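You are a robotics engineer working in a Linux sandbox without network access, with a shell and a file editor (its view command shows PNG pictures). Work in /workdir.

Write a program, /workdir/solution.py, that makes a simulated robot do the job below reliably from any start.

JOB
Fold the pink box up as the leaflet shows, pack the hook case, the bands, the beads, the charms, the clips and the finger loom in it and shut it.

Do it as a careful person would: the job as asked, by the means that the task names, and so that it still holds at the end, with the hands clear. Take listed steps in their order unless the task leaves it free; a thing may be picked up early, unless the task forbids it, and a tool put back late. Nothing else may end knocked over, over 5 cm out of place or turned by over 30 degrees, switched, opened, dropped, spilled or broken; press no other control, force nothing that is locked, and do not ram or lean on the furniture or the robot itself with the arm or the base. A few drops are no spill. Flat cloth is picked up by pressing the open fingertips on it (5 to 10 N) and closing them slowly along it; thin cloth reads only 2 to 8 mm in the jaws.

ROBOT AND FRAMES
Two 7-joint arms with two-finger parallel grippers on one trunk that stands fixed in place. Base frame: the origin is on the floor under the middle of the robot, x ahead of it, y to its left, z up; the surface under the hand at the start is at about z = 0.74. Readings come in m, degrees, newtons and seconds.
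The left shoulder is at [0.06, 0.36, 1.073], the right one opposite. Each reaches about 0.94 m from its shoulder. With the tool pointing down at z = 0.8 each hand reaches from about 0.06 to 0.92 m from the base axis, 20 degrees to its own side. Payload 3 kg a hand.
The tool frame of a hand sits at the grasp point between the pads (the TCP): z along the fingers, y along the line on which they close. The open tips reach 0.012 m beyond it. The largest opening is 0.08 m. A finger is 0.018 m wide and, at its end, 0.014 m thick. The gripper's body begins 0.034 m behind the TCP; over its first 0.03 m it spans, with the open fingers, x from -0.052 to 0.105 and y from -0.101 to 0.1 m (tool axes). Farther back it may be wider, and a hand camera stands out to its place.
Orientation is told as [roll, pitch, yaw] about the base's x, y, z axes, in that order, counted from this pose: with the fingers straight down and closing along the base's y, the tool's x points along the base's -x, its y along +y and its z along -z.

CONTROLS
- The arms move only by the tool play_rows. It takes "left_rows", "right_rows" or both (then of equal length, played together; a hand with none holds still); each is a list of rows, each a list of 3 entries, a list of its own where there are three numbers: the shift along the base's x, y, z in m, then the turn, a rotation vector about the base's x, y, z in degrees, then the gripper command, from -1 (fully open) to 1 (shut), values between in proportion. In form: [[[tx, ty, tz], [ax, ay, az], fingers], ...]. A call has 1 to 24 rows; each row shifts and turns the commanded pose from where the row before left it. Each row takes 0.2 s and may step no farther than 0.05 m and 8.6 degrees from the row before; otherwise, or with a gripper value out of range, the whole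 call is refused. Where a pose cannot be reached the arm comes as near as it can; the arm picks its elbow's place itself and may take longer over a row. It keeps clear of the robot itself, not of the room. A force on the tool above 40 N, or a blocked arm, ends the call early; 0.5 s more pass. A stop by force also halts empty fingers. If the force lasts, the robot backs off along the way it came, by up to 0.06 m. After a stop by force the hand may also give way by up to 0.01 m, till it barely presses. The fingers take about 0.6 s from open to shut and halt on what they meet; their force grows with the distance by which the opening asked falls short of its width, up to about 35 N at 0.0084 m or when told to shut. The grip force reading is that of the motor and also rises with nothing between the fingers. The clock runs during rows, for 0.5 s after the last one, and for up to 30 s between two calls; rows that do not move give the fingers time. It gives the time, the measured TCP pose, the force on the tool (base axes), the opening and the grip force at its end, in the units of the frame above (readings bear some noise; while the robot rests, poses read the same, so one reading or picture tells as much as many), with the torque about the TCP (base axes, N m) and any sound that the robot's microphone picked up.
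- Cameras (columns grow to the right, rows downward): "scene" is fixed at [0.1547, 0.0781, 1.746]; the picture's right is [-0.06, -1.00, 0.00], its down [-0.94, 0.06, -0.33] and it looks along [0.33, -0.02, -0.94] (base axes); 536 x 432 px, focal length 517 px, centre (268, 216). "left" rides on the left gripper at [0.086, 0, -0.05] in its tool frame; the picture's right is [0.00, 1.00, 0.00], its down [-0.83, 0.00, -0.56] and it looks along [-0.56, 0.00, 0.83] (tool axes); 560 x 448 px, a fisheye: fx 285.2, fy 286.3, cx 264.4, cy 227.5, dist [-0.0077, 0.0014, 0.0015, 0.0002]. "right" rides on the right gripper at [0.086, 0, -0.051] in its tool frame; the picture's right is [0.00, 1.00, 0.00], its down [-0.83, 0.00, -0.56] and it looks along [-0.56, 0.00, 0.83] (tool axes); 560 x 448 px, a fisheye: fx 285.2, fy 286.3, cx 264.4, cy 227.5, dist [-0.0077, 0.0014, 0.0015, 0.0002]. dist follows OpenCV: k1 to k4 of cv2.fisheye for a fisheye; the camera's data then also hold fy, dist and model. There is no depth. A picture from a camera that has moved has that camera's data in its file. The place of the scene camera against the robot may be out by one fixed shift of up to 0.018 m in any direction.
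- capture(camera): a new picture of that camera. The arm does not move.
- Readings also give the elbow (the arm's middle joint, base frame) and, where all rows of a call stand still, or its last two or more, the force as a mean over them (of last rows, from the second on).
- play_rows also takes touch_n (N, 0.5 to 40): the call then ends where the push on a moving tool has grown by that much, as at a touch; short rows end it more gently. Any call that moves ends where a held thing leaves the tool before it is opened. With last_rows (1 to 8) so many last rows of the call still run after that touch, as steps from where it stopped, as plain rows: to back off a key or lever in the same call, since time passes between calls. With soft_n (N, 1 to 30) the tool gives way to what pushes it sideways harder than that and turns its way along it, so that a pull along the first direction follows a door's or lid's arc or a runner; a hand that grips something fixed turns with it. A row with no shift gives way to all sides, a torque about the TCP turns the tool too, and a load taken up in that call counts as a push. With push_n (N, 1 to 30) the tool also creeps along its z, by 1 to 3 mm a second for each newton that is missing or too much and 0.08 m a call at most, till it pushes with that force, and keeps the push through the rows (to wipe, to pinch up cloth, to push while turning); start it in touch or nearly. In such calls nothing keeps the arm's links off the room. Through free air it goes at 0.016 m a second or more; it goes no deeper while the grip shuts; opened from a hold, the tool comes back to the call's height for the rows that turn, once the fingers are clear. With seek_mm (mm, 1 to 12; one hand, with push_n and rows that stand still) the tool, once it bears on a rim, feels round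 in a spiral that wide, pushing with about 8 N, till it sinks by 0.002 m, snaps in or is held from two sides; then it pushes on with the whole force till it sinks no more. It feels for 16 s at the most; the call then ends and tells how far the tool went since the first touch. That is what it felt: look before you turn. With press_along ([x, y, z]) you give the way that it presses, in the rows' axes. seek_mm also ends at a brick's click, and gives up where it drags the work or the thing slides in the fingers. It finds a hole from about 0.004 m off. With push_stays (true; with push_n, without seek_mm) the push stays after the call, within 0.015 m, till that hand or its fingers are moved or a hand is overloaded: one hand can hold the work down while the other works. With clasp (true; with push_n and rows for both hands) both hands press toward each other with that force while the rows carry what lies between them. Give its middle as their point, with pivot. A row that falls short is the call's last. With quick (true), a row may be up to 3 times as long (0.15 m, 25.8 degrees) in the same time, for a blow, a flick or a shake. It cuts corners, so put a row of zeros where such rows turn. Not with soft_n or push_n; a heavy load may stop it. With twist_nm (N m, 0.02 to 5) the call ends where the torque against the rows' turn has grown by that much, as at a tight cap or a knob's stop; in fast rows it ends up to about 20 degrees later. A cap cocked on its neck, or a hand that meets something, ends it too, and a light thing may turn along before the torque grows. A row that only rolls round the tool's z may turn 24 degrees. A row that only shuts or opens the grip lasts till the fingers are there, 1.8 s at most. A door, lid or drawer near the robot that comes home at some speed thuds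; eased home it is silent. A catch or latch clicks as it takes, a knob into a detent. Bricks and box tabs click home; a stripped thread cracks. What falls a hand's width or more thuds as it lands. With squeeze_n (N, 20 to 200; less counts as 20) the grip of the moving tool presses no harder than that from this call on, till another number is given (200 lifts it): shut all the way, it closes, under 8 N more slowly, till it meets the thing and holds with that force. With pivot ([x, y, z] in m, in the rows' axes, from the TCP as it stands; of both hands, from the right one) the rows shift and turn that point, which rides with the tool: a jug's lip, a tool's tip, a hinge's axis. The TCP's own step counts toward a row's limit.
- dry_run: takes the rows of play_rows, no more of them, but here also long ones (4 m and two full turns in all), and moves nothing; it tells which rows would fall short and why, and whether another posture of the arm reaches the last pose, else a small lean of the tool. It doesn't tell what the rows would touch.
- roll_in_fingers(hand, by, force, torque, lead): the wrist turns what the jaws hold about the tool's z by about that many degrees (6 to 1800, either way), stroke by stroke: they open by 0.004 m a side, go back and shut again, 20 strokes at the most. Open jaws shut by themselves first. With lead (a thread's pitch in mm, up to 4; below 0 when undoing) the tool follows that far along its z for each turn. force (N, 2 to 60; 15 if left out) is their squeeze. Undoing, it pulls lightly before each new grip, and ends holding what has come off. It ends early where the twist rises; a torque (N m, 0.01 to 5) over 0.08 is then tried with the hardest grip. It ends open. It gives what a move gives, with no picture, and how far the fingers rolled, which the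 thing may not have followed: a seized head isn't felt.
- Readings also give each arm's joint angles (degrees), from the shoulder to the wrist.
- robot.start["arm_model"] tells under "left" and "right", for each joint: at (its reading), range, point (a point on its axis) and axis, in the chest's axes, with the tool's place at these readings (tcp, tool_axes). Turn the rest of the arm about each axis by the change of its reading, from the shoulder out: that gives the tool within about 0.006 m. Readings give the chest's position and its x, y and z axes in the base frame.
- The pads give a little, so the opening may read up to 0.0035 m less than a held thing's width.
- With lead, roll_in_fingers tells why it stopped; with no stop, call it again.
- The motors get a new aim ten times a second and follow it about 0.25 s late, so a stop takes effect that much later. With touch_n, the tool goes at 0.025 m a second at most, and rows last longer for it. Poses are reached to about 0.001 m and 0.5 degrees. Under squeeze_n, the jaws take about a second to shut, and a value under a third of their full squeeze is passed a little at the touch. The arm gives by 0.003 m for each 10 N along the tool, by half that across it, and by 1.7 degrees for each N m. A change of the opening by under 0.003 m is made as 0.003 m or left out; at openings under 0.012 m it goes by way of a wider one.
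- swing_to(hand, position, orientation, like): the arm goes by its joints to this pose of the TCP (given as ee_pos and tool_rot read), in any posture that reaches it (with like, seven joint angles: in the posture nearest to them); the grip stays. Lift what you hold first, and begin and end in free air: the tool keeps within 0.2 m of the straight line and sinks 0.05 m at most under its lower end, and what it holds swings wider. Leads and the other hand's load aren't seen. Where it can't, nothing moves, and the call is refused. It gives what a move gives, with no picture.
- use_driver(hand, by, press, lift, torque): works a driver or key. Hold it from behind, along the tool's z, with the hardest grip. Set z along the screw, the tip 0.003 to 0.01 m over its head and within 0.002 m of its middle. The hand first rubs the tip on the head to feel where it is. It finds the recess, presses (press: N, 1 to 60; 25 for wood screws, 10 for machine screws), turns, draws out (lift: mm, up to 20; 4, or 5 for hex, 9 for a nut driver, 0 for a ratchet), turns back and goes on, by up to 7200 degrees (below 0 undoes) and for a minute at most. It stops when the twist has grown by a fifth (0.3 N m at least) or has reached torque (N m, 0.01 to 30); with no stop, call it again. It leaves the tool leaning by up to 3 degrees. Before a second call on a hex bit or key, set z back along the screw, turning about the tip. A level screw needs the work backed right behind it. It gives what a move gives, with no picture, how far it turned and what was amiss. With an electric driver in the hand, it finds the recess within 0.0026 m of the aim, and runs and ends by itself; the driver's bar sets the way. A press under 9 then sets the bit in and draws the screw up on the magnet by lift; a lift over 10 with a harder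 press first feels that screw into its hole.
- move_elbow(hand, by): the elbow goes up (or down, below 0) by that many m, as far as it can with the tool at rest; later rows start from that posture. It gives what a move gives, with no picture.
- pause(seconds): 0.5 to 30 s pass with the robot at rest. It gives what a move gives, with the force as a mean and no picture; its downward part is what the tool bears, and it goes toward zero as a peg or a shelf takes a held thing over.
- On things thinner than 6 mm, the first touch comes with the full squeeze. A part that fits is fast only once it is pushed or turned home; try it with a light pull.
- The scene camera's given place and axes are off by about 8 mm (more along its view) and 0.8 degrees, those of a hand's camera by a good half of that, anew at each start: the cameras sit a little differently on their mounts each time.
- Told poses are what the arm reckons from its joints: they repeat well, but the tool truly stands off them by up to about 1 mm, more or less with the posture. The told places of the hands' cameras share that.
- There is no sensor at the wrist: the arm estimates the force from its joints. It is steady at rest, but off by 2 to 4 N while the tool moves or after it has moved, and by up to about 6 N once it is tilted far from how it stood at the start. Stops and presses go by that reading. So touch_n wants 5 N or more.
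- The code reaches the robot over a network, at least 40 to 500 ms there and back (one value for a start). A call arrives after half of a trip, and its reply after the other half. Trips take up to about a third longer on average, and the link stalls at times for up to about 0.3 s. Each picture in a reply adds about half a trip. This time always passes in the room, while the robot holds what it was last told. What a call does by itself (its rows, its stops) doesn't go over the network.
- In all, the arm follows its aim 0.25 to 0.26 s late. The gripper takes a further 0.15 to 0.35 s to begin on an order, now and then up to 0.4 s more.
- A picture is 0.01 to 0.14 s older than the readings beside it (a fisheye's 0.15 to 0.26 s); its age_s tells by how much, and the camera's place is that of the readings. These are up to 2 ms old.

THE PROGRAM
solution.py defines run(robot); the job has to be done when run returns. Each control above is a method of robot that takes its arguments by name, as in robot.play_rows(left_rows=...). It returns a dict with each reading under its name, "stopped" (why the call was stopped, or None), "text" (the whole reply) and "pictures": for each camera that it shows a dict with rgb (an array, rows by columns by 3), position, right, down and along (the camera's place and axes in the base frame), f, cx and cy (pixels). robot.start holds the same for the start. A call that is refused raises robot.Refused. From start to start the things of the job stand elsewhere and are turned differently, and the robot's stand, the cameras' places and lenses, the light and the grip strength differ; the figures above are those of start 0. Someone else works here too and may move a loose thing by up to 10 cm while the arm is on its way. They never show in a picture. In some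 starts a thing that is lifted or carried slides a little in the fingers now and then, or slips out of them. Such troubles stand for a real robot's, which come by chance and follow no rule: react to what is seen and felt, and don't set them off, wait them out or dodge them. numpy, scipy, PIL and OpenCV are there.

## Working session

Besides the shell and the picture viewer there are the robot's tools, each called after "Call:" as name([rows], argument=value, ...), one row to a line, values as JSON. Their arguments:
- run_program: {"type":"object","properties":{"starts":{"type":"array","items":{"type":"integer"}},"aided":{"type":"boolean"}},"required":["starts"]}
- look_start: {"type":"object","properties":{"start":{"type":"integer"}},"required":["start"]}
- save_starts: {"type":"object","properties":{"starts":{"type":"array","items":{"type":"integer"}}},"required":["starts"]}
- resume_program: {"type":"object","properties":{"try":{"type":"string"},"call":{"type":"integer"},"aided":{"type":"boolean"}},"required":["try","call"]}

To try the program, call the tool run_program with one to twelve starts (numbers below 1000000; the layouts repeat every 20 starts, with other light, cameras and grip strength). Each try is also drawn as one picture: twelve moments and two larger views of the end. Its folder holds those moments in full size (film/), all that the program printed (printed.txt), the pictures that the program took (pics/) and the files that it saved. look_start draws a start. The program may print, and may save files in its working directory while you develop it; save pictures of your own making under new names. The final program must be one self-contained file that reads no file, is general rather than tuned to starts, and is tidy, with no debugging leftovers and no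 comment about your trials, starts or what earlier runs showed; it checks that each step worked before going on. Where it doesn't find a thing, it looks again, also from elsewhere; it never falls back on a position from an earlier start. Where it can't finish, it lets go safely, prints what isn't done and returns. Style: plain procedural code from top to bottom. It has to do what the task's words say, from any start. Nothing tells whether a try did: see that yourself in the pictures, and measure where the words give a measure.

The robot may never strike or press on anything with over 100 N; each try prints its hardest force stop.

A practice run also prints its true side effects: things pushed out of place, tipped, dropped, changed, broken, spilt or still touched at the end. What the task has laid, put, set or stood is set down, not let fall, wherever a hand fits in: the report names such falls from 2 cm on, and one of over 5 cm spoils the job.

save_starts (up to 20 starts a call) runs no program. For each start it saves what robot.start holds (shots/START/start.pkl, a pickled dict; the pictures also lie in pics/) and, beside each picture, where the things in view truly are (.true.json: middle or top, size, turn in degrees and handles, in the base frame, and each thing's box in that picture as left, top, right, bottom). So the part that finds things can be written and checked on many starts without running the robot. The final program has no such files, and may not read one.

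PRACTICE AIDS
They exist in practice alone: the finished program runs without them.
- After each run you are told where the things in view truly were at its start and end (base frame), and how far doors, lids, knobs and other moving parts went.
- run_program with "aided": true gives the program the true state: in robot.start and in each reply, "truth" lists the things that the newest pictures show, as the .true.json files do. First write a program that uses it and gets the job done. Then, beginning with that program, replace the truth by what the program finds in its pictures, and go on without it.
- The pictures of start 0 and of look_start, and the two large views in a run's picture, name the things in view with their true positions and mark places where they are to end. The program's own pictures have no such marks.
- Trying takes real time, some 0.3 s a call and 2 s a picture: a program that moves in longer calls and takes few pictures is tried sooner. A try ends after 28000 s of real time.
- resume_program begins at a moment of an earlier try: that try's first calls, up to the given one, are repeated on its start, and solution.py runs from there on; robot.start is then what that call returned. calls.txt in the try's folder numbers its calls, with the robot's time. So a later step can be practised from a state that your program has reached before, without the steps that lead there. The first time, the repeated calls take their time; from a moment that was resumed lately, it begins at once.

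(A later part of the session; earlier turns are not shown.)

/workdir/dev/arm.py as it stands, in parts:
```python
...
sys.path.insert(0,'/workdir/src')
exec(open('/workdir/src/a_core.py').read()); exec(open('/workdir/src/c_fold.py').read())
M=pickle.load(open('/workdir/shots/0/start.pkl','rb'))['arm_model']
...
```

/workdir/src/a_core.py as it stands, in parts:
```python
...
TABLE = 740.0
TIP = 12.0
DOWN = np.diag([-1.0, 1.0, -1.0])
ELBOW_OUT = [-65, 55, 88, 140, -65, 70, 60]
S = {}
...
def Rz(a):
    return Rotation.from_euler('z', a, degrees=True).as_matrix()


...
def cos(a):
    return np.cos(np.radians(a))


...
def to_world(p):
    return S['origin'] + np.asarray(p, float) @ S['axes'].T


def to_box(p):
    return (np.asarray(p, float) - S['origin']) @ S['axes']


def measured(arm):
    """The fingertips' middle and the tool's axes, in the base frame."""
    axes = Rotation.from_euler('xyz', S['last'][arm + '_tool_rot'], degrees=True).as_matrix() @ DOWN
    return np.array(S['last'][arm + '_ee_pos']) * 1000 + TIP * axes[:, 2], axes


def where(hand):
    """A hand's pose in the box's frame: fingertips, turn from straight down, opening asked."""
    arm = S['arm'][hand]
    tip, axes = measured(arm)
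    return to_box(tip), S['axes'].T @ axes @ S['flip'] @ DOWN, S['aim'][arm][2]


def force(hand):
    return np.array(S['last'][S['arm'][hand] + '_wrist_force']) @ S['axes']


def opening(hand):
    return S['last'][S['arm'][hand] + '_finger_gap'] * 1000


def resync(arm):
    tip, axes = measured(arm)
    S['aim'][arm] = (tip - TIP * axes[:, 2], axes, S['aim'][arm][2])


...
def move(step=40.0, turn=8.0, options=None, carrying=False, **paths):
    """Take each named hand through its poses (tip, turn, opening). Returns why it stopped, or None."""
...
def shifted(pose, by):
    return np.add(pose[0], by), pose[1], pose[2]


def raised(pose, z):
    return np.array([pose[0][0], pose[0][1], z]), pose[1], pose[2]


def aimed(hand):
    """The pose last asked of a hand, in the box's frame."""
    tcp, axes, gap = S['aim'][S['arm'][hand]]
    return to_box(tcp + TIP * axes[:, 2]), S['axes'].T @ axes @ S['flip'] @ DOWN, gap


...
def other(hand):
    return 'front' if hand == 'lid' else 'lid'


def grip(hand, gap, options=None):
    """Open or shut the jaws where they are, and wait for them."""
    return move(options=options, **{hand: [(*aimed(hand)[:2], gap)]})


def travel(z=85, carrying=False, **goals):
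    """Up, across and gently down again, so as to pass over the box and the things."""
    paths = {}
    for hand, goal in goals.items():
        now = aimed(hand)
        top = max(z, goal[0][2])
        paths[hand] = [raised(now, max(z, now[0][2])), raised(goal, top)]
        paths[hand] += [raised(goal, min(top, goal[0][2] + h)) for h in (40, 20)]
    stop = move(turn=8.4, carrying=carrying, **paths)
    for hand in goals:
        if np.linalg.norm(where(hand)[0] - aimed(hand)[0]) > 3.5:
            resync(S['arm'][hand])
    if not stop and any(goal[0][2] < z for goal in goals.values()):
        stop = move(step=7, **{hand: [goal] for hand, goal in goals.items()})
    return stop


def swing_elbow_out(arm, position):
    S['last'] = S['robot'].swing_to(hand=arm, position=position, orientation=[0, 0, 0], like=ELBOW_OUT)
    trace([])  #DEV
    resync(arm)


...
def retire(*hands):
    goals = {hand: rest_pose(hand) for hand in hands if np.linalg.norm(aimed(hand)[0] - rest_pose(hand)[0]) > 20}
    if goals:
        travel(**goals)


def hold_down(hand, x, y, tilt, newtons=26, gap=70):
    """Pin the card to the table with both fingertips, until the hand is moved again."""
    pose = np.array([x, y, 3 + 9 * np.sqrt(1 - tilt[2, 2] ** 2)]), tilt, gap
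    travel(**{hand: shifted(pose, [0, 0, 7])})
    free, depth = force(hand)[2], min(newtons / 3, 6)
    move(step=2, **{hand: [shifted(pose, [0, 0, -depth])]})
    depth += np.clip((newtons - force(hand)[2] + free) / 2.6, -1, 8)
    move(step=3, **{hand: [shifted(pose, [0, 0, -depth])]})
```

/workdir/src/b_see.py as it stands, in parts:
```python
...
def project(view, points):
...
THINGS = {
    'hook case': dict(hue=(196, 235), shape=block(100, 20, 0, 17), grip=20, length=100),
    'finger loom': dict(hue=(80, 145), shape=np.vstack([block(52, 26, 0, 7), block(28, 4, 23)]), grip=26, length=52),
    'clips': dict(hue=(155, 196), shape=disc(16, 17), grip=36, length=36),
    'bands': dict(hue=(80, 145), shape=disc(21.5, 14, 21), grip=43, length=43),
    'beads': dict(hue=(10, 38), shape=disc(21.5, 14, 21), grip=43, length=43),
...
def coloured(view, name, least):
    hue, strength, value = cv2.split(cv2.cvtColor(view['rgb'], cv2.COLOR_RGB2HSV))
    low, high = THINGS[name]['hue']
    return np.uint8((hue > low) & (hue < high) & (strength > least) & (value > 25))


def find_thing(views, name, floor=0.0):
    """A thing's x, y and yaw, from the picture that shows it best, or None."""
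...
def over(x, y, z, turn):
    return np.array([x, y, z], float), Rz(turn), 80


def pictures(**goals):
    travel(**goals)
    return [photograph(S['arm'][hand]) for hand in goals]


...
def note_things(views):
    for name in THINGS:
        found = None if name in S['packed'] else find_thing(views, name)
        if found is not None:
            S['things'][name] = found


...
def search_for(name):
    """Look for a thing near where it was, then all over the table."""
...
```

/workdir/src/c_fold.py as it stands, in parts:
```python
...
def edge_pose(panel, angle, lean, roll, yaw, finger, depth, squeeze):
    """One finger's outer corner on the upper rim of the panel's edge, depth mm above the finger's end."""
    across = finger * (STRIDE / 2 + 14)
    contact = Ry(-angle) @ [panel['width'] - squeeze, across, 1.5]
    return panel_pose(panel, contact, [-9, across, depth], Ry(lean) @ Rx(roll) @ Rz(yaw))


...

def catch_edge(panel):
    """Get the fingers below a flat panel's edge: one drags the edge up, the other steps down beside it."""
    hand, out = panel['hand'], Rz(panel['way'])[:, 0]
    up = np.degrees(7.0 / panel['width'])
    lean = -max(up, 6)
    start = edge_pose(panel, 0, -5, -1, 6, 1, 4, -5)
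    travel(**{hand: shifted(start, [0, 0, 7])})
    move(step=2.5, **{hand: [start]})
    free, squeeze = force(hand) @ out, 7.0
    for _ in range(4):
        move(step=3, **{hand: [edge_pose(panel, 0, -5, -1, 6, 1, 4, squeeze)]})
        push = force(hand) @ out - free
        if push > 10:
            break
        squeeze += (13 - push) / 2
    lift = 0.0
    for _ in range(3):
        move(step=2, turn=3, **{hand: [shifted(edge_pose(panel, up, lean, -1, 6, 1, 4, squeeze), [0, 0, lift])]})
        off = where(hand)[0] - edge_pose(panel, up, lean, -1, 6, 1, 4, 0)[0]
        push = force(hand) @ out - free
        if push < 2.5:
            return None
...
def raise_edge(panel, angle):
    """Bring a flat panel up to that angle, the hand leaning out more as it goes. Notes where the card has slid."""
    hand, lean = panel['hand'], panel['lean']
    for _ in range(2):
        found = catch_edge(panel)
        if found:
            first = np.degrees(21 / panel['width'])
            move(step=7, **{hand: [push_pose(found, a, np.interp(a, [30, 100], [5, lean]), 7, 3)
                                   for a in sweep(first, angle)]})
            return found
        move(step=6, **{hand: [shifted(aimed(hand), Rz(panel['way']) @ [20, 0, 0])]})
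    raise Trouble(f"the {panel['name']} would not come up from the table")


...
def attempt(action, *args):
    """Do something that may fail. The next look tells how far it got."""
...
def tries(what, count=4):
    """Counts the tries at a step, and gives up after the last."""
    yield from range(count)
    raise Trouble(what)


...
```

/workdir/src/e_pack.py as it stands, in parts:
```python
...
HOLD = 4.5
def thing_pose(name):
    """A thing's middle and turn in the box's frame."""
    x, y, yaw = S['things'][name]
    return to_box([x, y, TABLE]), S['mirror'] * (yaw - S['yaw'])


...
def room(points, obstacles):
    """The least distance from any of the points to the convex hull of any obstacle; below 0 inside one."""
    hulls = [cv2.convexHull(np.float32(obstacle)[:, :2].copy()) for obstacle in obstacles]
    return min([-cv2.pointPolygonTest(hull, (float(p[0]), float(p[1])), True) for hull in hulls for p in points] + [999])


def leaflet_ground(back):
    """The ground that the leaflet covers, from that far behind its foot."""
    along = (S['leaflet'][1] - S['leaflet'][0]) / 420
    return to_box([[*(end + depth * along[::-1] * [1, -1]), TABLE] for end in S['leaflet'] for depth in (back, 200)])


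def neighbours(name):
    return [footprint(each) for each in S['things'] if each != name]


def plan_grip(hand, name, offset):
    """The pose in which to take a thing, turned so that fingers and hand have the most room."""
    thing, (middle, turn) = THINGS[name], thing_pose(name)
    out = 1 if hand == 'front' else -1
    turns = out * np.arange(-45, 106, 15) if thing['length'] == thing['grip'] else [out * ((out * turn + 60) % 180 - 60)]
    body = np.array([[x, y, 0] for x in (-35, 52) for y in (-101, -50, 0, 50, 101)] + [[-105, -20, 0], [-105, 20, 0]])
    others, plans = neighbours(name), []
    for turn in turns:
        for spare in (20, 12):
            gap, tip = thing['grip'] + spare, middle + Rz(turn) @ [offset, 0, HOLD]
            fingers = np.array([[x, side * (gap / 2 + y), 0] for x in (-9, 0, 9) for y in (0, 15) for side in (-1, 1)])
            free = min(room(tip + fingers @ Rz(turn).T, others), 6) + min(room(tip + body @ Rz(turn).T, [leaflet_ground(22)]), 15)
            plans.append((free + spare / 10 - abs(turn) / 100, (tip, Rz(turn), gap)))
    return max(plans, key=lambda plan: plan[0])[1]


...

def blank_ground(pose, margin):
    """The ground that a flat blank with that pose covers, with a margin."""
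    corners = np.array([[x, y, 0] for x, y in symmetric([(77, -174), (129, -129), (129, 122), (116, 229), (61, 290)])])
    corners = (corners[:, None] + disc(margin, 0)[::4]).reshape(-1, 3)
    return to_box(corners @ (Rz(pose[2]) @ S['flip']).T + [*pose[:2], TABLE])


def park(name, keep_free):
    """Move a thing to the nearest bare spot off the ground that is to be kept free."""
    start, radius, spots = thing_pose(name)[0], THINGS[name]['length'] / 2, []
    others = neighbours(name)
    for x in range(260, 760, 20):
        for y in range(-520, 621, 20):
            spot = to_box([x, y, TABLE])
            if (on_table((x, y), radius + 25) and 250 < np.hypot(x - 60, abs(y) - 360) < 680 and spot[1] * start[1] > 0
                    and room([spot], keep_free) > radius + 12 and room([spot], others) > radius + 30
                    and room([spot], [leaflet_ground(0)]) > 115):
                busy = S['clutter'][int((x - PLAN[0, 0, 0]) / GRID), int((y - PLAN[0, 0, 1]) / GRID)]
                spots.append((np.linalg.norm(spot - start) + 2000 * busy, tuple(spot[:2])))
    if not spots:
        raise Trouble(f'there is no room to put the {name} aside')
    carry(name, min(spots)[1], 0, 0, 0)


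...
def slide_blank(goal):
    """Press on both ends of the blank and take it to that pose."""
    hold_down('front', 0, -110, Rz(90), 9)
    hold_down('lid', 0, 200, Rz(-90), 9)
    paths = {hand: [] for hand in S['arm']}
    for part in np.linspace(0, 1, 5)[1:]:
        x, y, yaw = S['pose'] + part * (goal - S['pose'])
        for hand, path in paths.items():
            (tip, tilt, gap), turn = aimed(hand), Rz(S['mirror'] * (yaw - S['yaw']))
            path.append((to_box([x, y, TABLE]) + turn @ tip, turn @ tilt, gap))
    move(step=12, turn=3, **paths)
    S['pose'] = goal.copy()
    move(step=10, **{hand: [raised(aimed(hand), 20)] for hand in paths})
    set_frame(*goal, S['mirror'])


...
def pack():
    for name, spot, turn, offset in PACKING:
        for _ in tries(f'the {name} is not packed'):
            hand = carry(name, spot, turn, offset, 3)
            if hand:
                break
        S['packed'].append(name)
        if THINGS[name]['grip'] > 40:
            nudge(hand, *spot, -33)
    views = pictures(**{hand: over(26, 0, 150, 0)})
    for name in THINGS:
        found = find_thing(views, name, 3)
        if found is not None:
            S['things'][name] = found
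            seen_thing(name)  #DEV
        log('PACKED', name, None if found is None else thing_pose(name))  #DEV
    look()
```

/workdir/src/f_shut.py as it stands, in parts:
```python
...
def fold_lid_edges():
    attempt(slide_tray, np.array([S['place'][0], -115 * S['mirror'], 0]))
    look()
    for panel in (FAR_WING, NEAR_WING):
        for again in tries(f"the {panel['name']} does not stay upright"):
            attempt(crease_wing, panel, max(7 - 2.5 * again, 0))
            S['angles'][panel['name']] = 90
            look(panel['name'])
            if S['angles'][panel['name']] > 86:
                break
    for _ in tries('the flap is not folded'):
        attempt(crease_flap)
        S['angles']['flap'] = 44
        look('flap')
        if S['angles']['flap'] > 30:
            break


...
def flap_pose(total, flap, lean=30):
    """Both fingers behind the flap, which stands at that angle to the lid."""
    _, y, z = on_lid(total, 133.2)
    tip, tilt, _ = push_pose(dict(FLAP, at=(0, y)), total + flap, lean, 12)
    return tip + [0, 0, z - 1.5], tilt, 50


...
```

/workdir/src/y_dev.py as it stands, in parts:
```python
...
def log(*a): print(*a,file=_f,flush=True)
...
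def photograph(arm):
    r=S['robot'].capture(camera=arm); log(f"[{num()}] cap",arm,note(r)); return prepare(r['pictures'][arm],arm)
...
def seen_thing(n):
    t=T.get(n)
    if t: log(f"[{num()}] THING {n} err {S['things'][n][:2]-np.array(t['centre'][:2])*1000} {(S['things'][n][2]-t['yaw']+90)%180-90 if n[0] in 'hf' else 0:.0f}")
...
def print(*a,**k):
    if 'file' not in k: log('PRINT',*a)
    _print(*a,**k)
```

```bash
cd /workdir; python3 - <<'E'
s=open('src/a_core.py').read()
a=s.index('def travel'); b=s.index('def swing_elbow_out')
s=s[:a]+'''def from_shoulder(hand, point):
    return (point - to_box([60, 360 if S['arm'][hand] == 'left' else -360, 0])) * [1, 1, 0]


def within_reach(hand, pose):
    """The pose, leaned about the fingertips if its wrist would be too near to the shoulder or too far from it."""
    tip, tilt, gap = pose
    away = from_shoulder(hand, tip + WRIST * tilt[:, 2])
    distance = np.linalg.norm(away)
    more = np.clip(distance, np.interp(tip[2], [5, 70], [300, 370]), 770) - distance
    return tip, Rotation.from_rotvec(np.cross([0, 0, 1], away / distance) * more / WRIST).as_matrix() @ tilt, gap


def travel(z=85, carrying=False, **goals):
    """Up, across and gently down again, so as to pass over the box and the things."""
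    paths = {}
    for hand, goal in goals.items():
        now, top = aimed(hand), max(z, goal[0][2])
        path = [raised(now, max(z, now[0][2]))] + [raised(goal, min(top, goal[0][2] + h)) for h in (top, 40, 20)]
        paths[hand] = [within_reach(hand, pose) for pose in path]
    stop = move(turn=8.4, carrying=carrying, **paths)
    for hand in goals:
        if np.linalg.norm(where(hand)[0] - aimed(hand)[0]) > 3.5:
            resync(S['arm'][hand])
    if not stop and any(goal[0][2] < z for goal in goals.values()):
        stop = move(step=7, **{hand: [goal] for hand, goal in goals.items()})
    return stop


'''+s[b:]
s=s.replace("TIP = 12.0\n","TIP = 12.0\nWRIST = 230.0\n")
s=s.replace("pose = np.array([x, y, 3 + 9 * np.sqrt(1 - tilt[2, 2] ** 2)]), tilt, gap","pose = np.array([x, y, 3 + np.abs(tilt[2, :2]) @ [9, gap / 2 + 14]]), tilt, gap")
open('src/a_core.py','w').write(s)

s=open('src/c_fold.py').read()
s=s.replace('''    move(step=2.5, **{hand: [start]})
    free, squeeze = force(hand) @ out, 7.0
    for _ in range(4):
        move(step=3, **{hand: [edge_pose(panel, 0, -5, -1, 6, 1, 4, squeeze)]})
''','''    move(step=2.5, **{hand: [start]})
    sink = [0, 0, -np.clip(where(hand)[0][2] - 0.6, 0, 3) - deeper]
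    move(**{hand: [shifted(start, sink)]})
    free, squeeze = force(hand) @ out, 7.0
    for _ in range(4):
        move(step=3, **{hand: [shifted(edge_pose(panel, 0, -5, -1, 6, 1, 4, squeeze), sink)]})
''').replace("def catch_edge(panel):","def catch_edge(panel, deeper):").replace("""    for _ in range(2):
        found = catch_edge(panel)""","""    for deeper in (0, 1):
        found = catch_edge(panel, deeper)""")
open('src/c_fold.py','w').write(s)

s=open('src/e_pack.py').read()
a=s.index('def plan_grip'); b=s.index('def blank_ground')
s=s[:a]+'''def nearest_hand(name):
    return 'lid' if (S['things'][name][1] > 0) == (S['mirror'] > 0) else 'front'


def needs_lean(name):
    """Whether a thing lies where no hand can take it from straight above."""
    return within_reach(nearest_hand(name), (thing_pose(name)[0], np.eye(3), 0))[1][2, 2] < cos(3)


def plan_grip(hand, name, offset):
    """The upright pose in which to take a thing, turned so that fingers and hand have the most room."""
    thing, (middle, turn) = THINGS[name], thing_pose(name)
    out = 1 if hand == 'front' else -1
    if thing['length'] > thing['grip']:
        turns = [out * ((out * turn + 60) % 180 - 60)]
    elif needs_lean(name):
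        turns = np.degrees(np.arctan2(*from_shoulder(hand, middle)[1::-1])) + np.array([-10, 0, 10])
    else:
        turns = out * np.arange(-45, 106, 15)
    body = np.array([[x, y, 0] for x in (-35, 52) for y in (-101, -50, 0, 50, 101)] + [[-105, -20, 0], [-105, 20, 0]])
    others, plans = neighbours(name), []
    for turn in turns:
        for spare in (20, 12):
            gap, tip = thing['grip'] + spare, middle + Rz(turn) @ [offset, 0, HOLD + 2 * needs_lean(name)]
            fingers = np.array([[x, side * (gap / 2 + y), 0] for x in (-9, 0, 9) for y in (0, 15) for side in (-1, 1)])
            free = min(room(tip + fingers @ Rz(turn).T, others), 6) + min(room(tip + body @ Rz(turn).T, [leaflet_ground(22)]), 15)
            plans.append((free + spare / 10 - abs(turn) / 100, (tip, Rz(turn), gap)))
    return max(plans, key=lambda plan: plan[0])[1]


def pick(name, offset):
    """Look at a thing from close by and grip it. Returns the hand, and the upright pose that the grip stands for."""
    for _ in tries(f'the {name} cannot be picked up', 6):
        hand, expected = nearest_hand(name), S['things'][name]
        retire(other(hand))
        views = pictures(**{hand: raised(plan_grip(hand, name, offset), 115)})
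        found = find_thing(views, name)
        if found is None:
            search_for(name)
            continue
        note_things(views)
        seen_thing(name)  #DEV
        if np.linalg.norm(found[:2] - expected[:2]) > 30:
            continue
        pose = plan_grip(hand, name, offset)
        move(**{hand: [within_reach(hand, raised(pose, z)) for z in (50, 30)]})
        if not move(step=5, turn=3, options=dict(touch_n=10), **{hand: [within_reach(hand, pose)]}):
            grip(hand, 0, dict(squeeze_n=25))
            if abs(opening(hand) - THINGS[name]['grip'] + 1) < 3:
                return hand, pose
            grip(hand, pose[2])


def in_fingers(hand, name):
    """Where the held thing's colour is in the hand's picture."""
    view = photograph(S['arm'][hand])
    x, y = np.int32(project(view, measured(S['arm'][hand])[0]))
    moments = cv2.moments(coloured(view, name, 0.35)[y - 90:y + 110, x - 70:x + 70])
    return np.array([moments['m10'], moments['m01']]) / max(moments['m00'], 1)


def carry(name, spot, turn, offset, floor):
    """Take a thing to a spot and set it down. Returns the hand, or None if the thing slipped on the way."""
    hand, upright = pick(name, offset)
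    before = in_fingers(hand, name)
    goal = (np.array([*spot, floor + upright[0][2] + 0.3]) + Rz(turn) @ [offset, 0, 0],
            Rz(turn) @ upright[1].T @ aimed(hand)[1], 0)
    stop = travel(z=68, carrying=True, **{hand: raised(goal, 68)})
    log('INHAND', name, before, in_fingers(hand, name) - before)  #DEV
    stop = stop or move(step=20, carrying=True, **{hand: [raised(goal, floor + 32)]})
    stop = stop or move(step=5, options=dict(touch_n=10), carrying=True, **{hand: [goal]})
    if stop and 'left the tool' in stop:
        return None
    grip(hand, opening(hand) + 7)
    move(step=15, **{hand: [raised(aimed(hand), 34)]})
    S['things'][name] = np.array([*to_world([*spot, 0])[:2], S['yaw'] + S['mirror'] * turn])
    return hand


'''+s[b:]
s=s.replace("250 < np.hypot(x - 60, abs(y) - 360) < 680 and spot[1] * start[1] > 0","380 < np.hypot(x - 60, abs(y) - 360) < 680 and y * S['things'][name][1] > 0")
s=s.replace("""    hold_down('front', 0, -110, Rz(90), 9)
    hold_down('lid', 0, 200, Rz(-90), 9)
""","""    for hand, y, turn in (('front', -110, 45), ('lid', 170, -45)):
        hold_down(hand, 30, y, within_reach(hand, over(30, y, 50, turn))[1], 9, 0)
""")
s=s.replace("""        for _ in tries(f'the {name} is not packed'):
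""","""        for _ in tries(f'the {name} is not packed'):
            if needs_lean(name):
                park(name, [blank_ground(S['pose'], 28)])
""")
open('src/e_pack.py','w').write(s)

s=open('src/f_shut.py').read()
s=s.replace("total + flap, lean, 12)","total + flap, lean, 22)")
s=s.replace("""    attempt(slide_tray, np.array([S['place'][0], -115 * S['mirror'], 0]))""","""    attempt(slide_tray, np.array([min(max(S['place'][0], 440), S['place'][0] + 45), -115 * S['mirror'], 0]))""")
open('src/f_shut.py','w').write(s)
E
grep -n "needs_lean" src/e_pack.py | head -3; python3 - <<'E'
exec(open('/workdir/dev/v.py').read())
np.set_printoptions(precision=1,suppress=True)
for a in ((0,40),(0,45),(2,62),(30,62),(108,62)): print(a,flap_pose(*a)[0])
E
```

```text
45:def needs_lean(name):
56:    elif needs_lean(name):
64:            gap, tip = thing['grip'] + spare, middle + Rz(turn) @ [offset, 0, HOLD + 2 * needs_lean(name)]
(0, 40) [  0.  278.5   1.3]
(0, 45) [  0.  276.4   3.8]
(2, 62) [  0.  267.7  16.9]
(30, 62) [  0.  237.7 100.3]
(108, 62) [ -0.   23.7 180.8]
```

```bash
cd /workdir; ls; wc -l src/*; cat dev/mk.sh; cat src/a_core.py
```

```text
dev
pics
runs
shots
solution.py
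src
start0
view
  219 src/a_core.py
  478 src/b_see.py
  278 src/c_fold.py
  219 src/e_pack.py
  131 src/f_shut.py
   23 src/g_main.py
   62 src/y_dev.py
 1410 total
#!/bin/bash
# mk.sh [statefile] [last step] ; extra code on stdin
cd /workdir; cat src/[a-x]_*.py src/y_dev.py > solution.py
if [ -n "$1" ] && [ "$1" != - ]; then echo "RESUME=json.loads('''$(cat runs/$1.json)''')" >> solution.py; python3 -c "import json;print('resume at call',json.load(open('runs/$1.json'))['call'])"; fi
[ -n "$2" ] && echo "LAST=$2" >> solution.py
[ -n "$3" ] && cat "$3" >> solution.py
python3 -m py_compile solution.py; rm -rf __pycache__
import re

import numpy as np
import cv2
from scipy.optimize import least_squares
from scipy.spatial.transform import Rotation

TABLE = 740.0
TIP = 12.0
WRIST = 230.0
DOWN = np.diag([-1.0, 1.0, -1.0])
ELBOW_OUT = [-65, 55, 88, 140, -65, 70, 60]
S = {}


class Trouble(Exception):
    """A step could not be done."""


# ---------------------------------------------------------------- moving

def Rx(a):
    return Rotation.from_euler('x', a, degrees=True).as_matrix()


def Ry(a):
    return Rotation.from_euler('y', a, degrees=True).as_matrix()


def Rz(a):
    return Rotation.from_euler('z', a, degrees=True).as_matrix()


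def sin(a):
    return np.sin(np.radians(a))


def cos(a):
    return np.cos(np.radians(a))


def set_frame(x, y, yaw, mirror):
    """Work in the box's frame: mm, x away from the robot, y toward the lid, z up from the table."""
    S['origin'] = np.array([x, y, TABLE])
    S['yaw'], S['mirror'] = yaw, mirror
    S['flip'] = np.diag([1.0, mirror, 1.0])
    S['axes'] = Rz(yaw) @ S['flip']
    S['arm'] = {'lid': 'left', 'front': 'right'} if mirror > 0 else {'lid': 'right', 'front': 'left'}


def to_world(p):
    return S['origin'] + np.asarray(p, float) @ S['axes'].T


def to_box(p):
    return (np.asarray(p, float) - S['origin']) @ S['axes']


def measured(arm):
    """The fingertips' middle and the tool's axes, in the base frame."""
    axes = Rotation.from_euler('xyz', S['last'][arm + '_tool_rot'], degrees=True).as_matrix() @ DOWN
    return np.array(S['last'][arm + '_ee_pos']) * 1000 + TIP * axes[:, 2], axes


def where(hand):
    """A hand's pose in the box's frame: fingertips, turn from straight down, opening asked."""
    arm = S['arm'][hand]
    tip, axes = measured(arm)
    return to_box(tip), S['axes'].T @ axes @ S['flip'] @ DOWN, S['aim'][arm][2]


def force(hand):
    return np.array(S['last'][S['arm'][hand] + '_wrist_force']) @ S['axes']


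def opening(hand):
    return S['last'][S['arm'][hand] + '_finger_gap'] * 1000


def resync(arm):
    tip, axes = measured(arm)
    S['aim'][arm] = (tip - TIP * axes[:, 2], axes, S['aim'][arm][2])


def begin(robot):
    S['robot'], S['last'] = robot, robot.start
    S.update(mount={'left': np.zeros(6), 'right': np.zeros(6)}, angles={}, things={}, packed=[], heard='')
    S['aim'] = {arm: (None, None, robot.start[arm + '_finger_gap'] * 1000) for arm in ('left', 'right')}
    for arm in S['aim']:
        resync(arm)


def move(step=40.0, turn=8.0, options=None, carrying=False, **paths):
    """Take each named hand through its poses (tip, turn, opening). Returns why it stopped, or None."""
    arms = {hand: S['arm'][hand] for hand in paths}
    rows, leg_of_row = {arm: [] for arm in arms.values()}, []
    for leg, poses in enumerate(zip(*paths.values())):
        legs, count = {}, 1
        for arm, (tip, tilt, gap) in zip(arms.values(), poses):
            axes = S['axes'] @ tilt @ DOWN @ S['flip']
            tcp = to_world(tip) - TIP * axes[:, 2]
            shift = tcp - S['aim'][arm][0]
            spin = Rotation.from_matrix(axes @ S['aim'][arm][1].T).as_rotvec(degrees=True)
            count = max(count, int(np.ceil(max(np.linalg.norm(shift) / step, np.linalg.norm(spin) / turn))))
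            legs[arm] = shift, spin, float(np.clip(1 - gap / 40, -1, 1))
            S['aim'][arm] = tcp, axes, gap
        for arm, (shift, spin, fingers) in legs.items():
            rows[arm] += [[(shift / count / 1000).tolist(), (spin / count).tolist(), fingers]] * count
        leg_of_row += [leg] * count
    for first in range(0, len(leg_of_row), 24):
        S['last'] = S['robot'].play_rows(**{arm + '_rows': r[first:first + 24] for arm, r in rows.items()},
                                         **(options or {}))
        S['heard'] += S['last'].get('heard') or ''
        trace(paths)  #DEV
        stop = S['last']['stopped'] or ('out of reach' if 'out of reach' in S['last']['text'] else None)
        if stop:
            for arm in S['aim'] if 'force' in stop else rows:
                resync(arm)
            if 'left the tool' in stop and not carrying:
                row = re.search(r'stopped in row (\d+)', S['last']['text'])
                done = leg_of_row[min(first + (int(row[1]) - 1 if row else 0), len(leg_of_row) - 1)]
                return move(step, turn, options, **{hand: path[done:] for hand, path in paths.items()})
            if 'passed its limit' in stop:
                raise Trouble('a hand ran into something')
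            return stop
    return None


def wait(seconds):
    S['last'] = S['robot'].pause(seconds=seconds)
    trace([])  #DEV


def shifted(pose, by):
    return np.add(pose[0], by), pose[1], pose[2]


def raised(pose, z):
    return np.array([pose[0][0], pose[0][1], z]), pose[1], pose[2]


def aimed(hand):
    """The pose last asked of a hand, in the box's frame."""
    tcp, axes, gap = S['aim'][S['arm'][hand]]
    return to_box(tcp + TIP * axes[:, 2]), S['axes'].T @ axes @ S['flip'] @ DOWN, gap


def rest_pose(hand, z=170):
    side = 1 if S['arm'][hand] == 'left' else -1
    return to_box([450, side * 340, TABLE + z]), Rz(-S['mirror'] * S['yaw']), 60


def other(hand):
    return 'front' if hand == 'lid' else 'lid'


def grip(hand, gap, options=None):
    """Open or shut the jaws where they are, and wait for them."""
    return move(options=options, **{hand: [(*aimed(hand)[:2], gap)]})


def from_shoulder(hand, point):
    return (point - to_box([60, 360 if S['arm'][hand] == 'left' else -360, 0])) * [1, 1, 0]


def within_reach(hand, pose):
    """The pose, leaned about the fingertips if its wrist would be too near to the shoulder or too far from it."""
    tip, tilt, gap = pose
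    away = from_shoulder(hand, tip + WRIST * tilt[:, 2])
    distance = np.linalg.norm(away)
    more = np.clip(distance, np.interp(tip[2], [5, 70], [300, 370]), 770) - distance
    return tip, Rotation.from_rotvec(np.cross([0, 0, 1], away / distance) * more / WRIST).as_matrix() @ tilt, gap


def travel(z=85, carrying=False, **goals):
    """Up, across and gently down again, so as to pass over the box and the things."""
    paths = {}
    for hand, goal in goals.items():
        now, top = aimed(hand), max(z, goal[0][2])
        path = [raised(now, max(z, now[0][2]))] + [raised(goal, min(top, goal[0][2] + h)) for h in (top, 40, 20)]
        paths[hand] = [within_reach(hand, pose) for pose in path]
    stop = move(turn=8.4, carrying=carrying, **paths)
    for hand in goals:
        if np.linalg.norm(where(hand)[0] - aimed(hand)[0]) > 3.5:
            resync(S['arm'][hand])
    if not stop and any(goal[0][2] < z for goal in goals.values()):
        stop = move(step=7, **{hand: [goal] for hand, goal in goals.items()})
    return stop


def swing_elbow_out(arm, position):
    S['last'] = S['robot'].swing_to(hand=arm, position=position, orientation=[0, 0, 0], like=ELBOW_OUT)
    trace([])  #DEV
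    resync(arm)


def keep_elbows_out():
    """Keep to the posture in which the forearms come in from the sides and so never cross."""
    for hand, arm in S['arm'].items():
        if S['last'][arm + '_joint angles'][1] < 45:
            travel(**{hand: rest_pose(hand, 300), other(hand): rest_pose(other(hand))})
            log('SWING', arm)  #DEV
            swing_elbow_out(arm, S['last'][arm + '_ee_pos'])


def retire(*hands):
    goals = {hand: rest_pose(hand) for hand in hands if np.linalg.norm(aimed(hand)[0] - rest_pose(hand)[0]) > 20}
    if goals:
        travel(**goals)


def hold_down(hand, x, y, tilt, newtons=26, gap=70):
    """Pin the card to the table with both fingertips, until the hand is moved again."""
    pose = np.array([x, y, 3 + np.abs(tilt[2, :2]) @ [9, gap / 2 + 14]]), tilt, gap
    travel(**{hand: shifted(pose, [0, 0, 7])})
    free, depth = force(hand)[2], min(newtons / 3, 6)
    move(step=2, **{hand: [shifted(pose, [0, 0, -depth])]})
    depth += np.clip((newtons - force(hand)[2] + free) / 2.6, -1, 8)
    move(step=3, **{hand: [shifted(pose, [0, 0, -depth])]})
```

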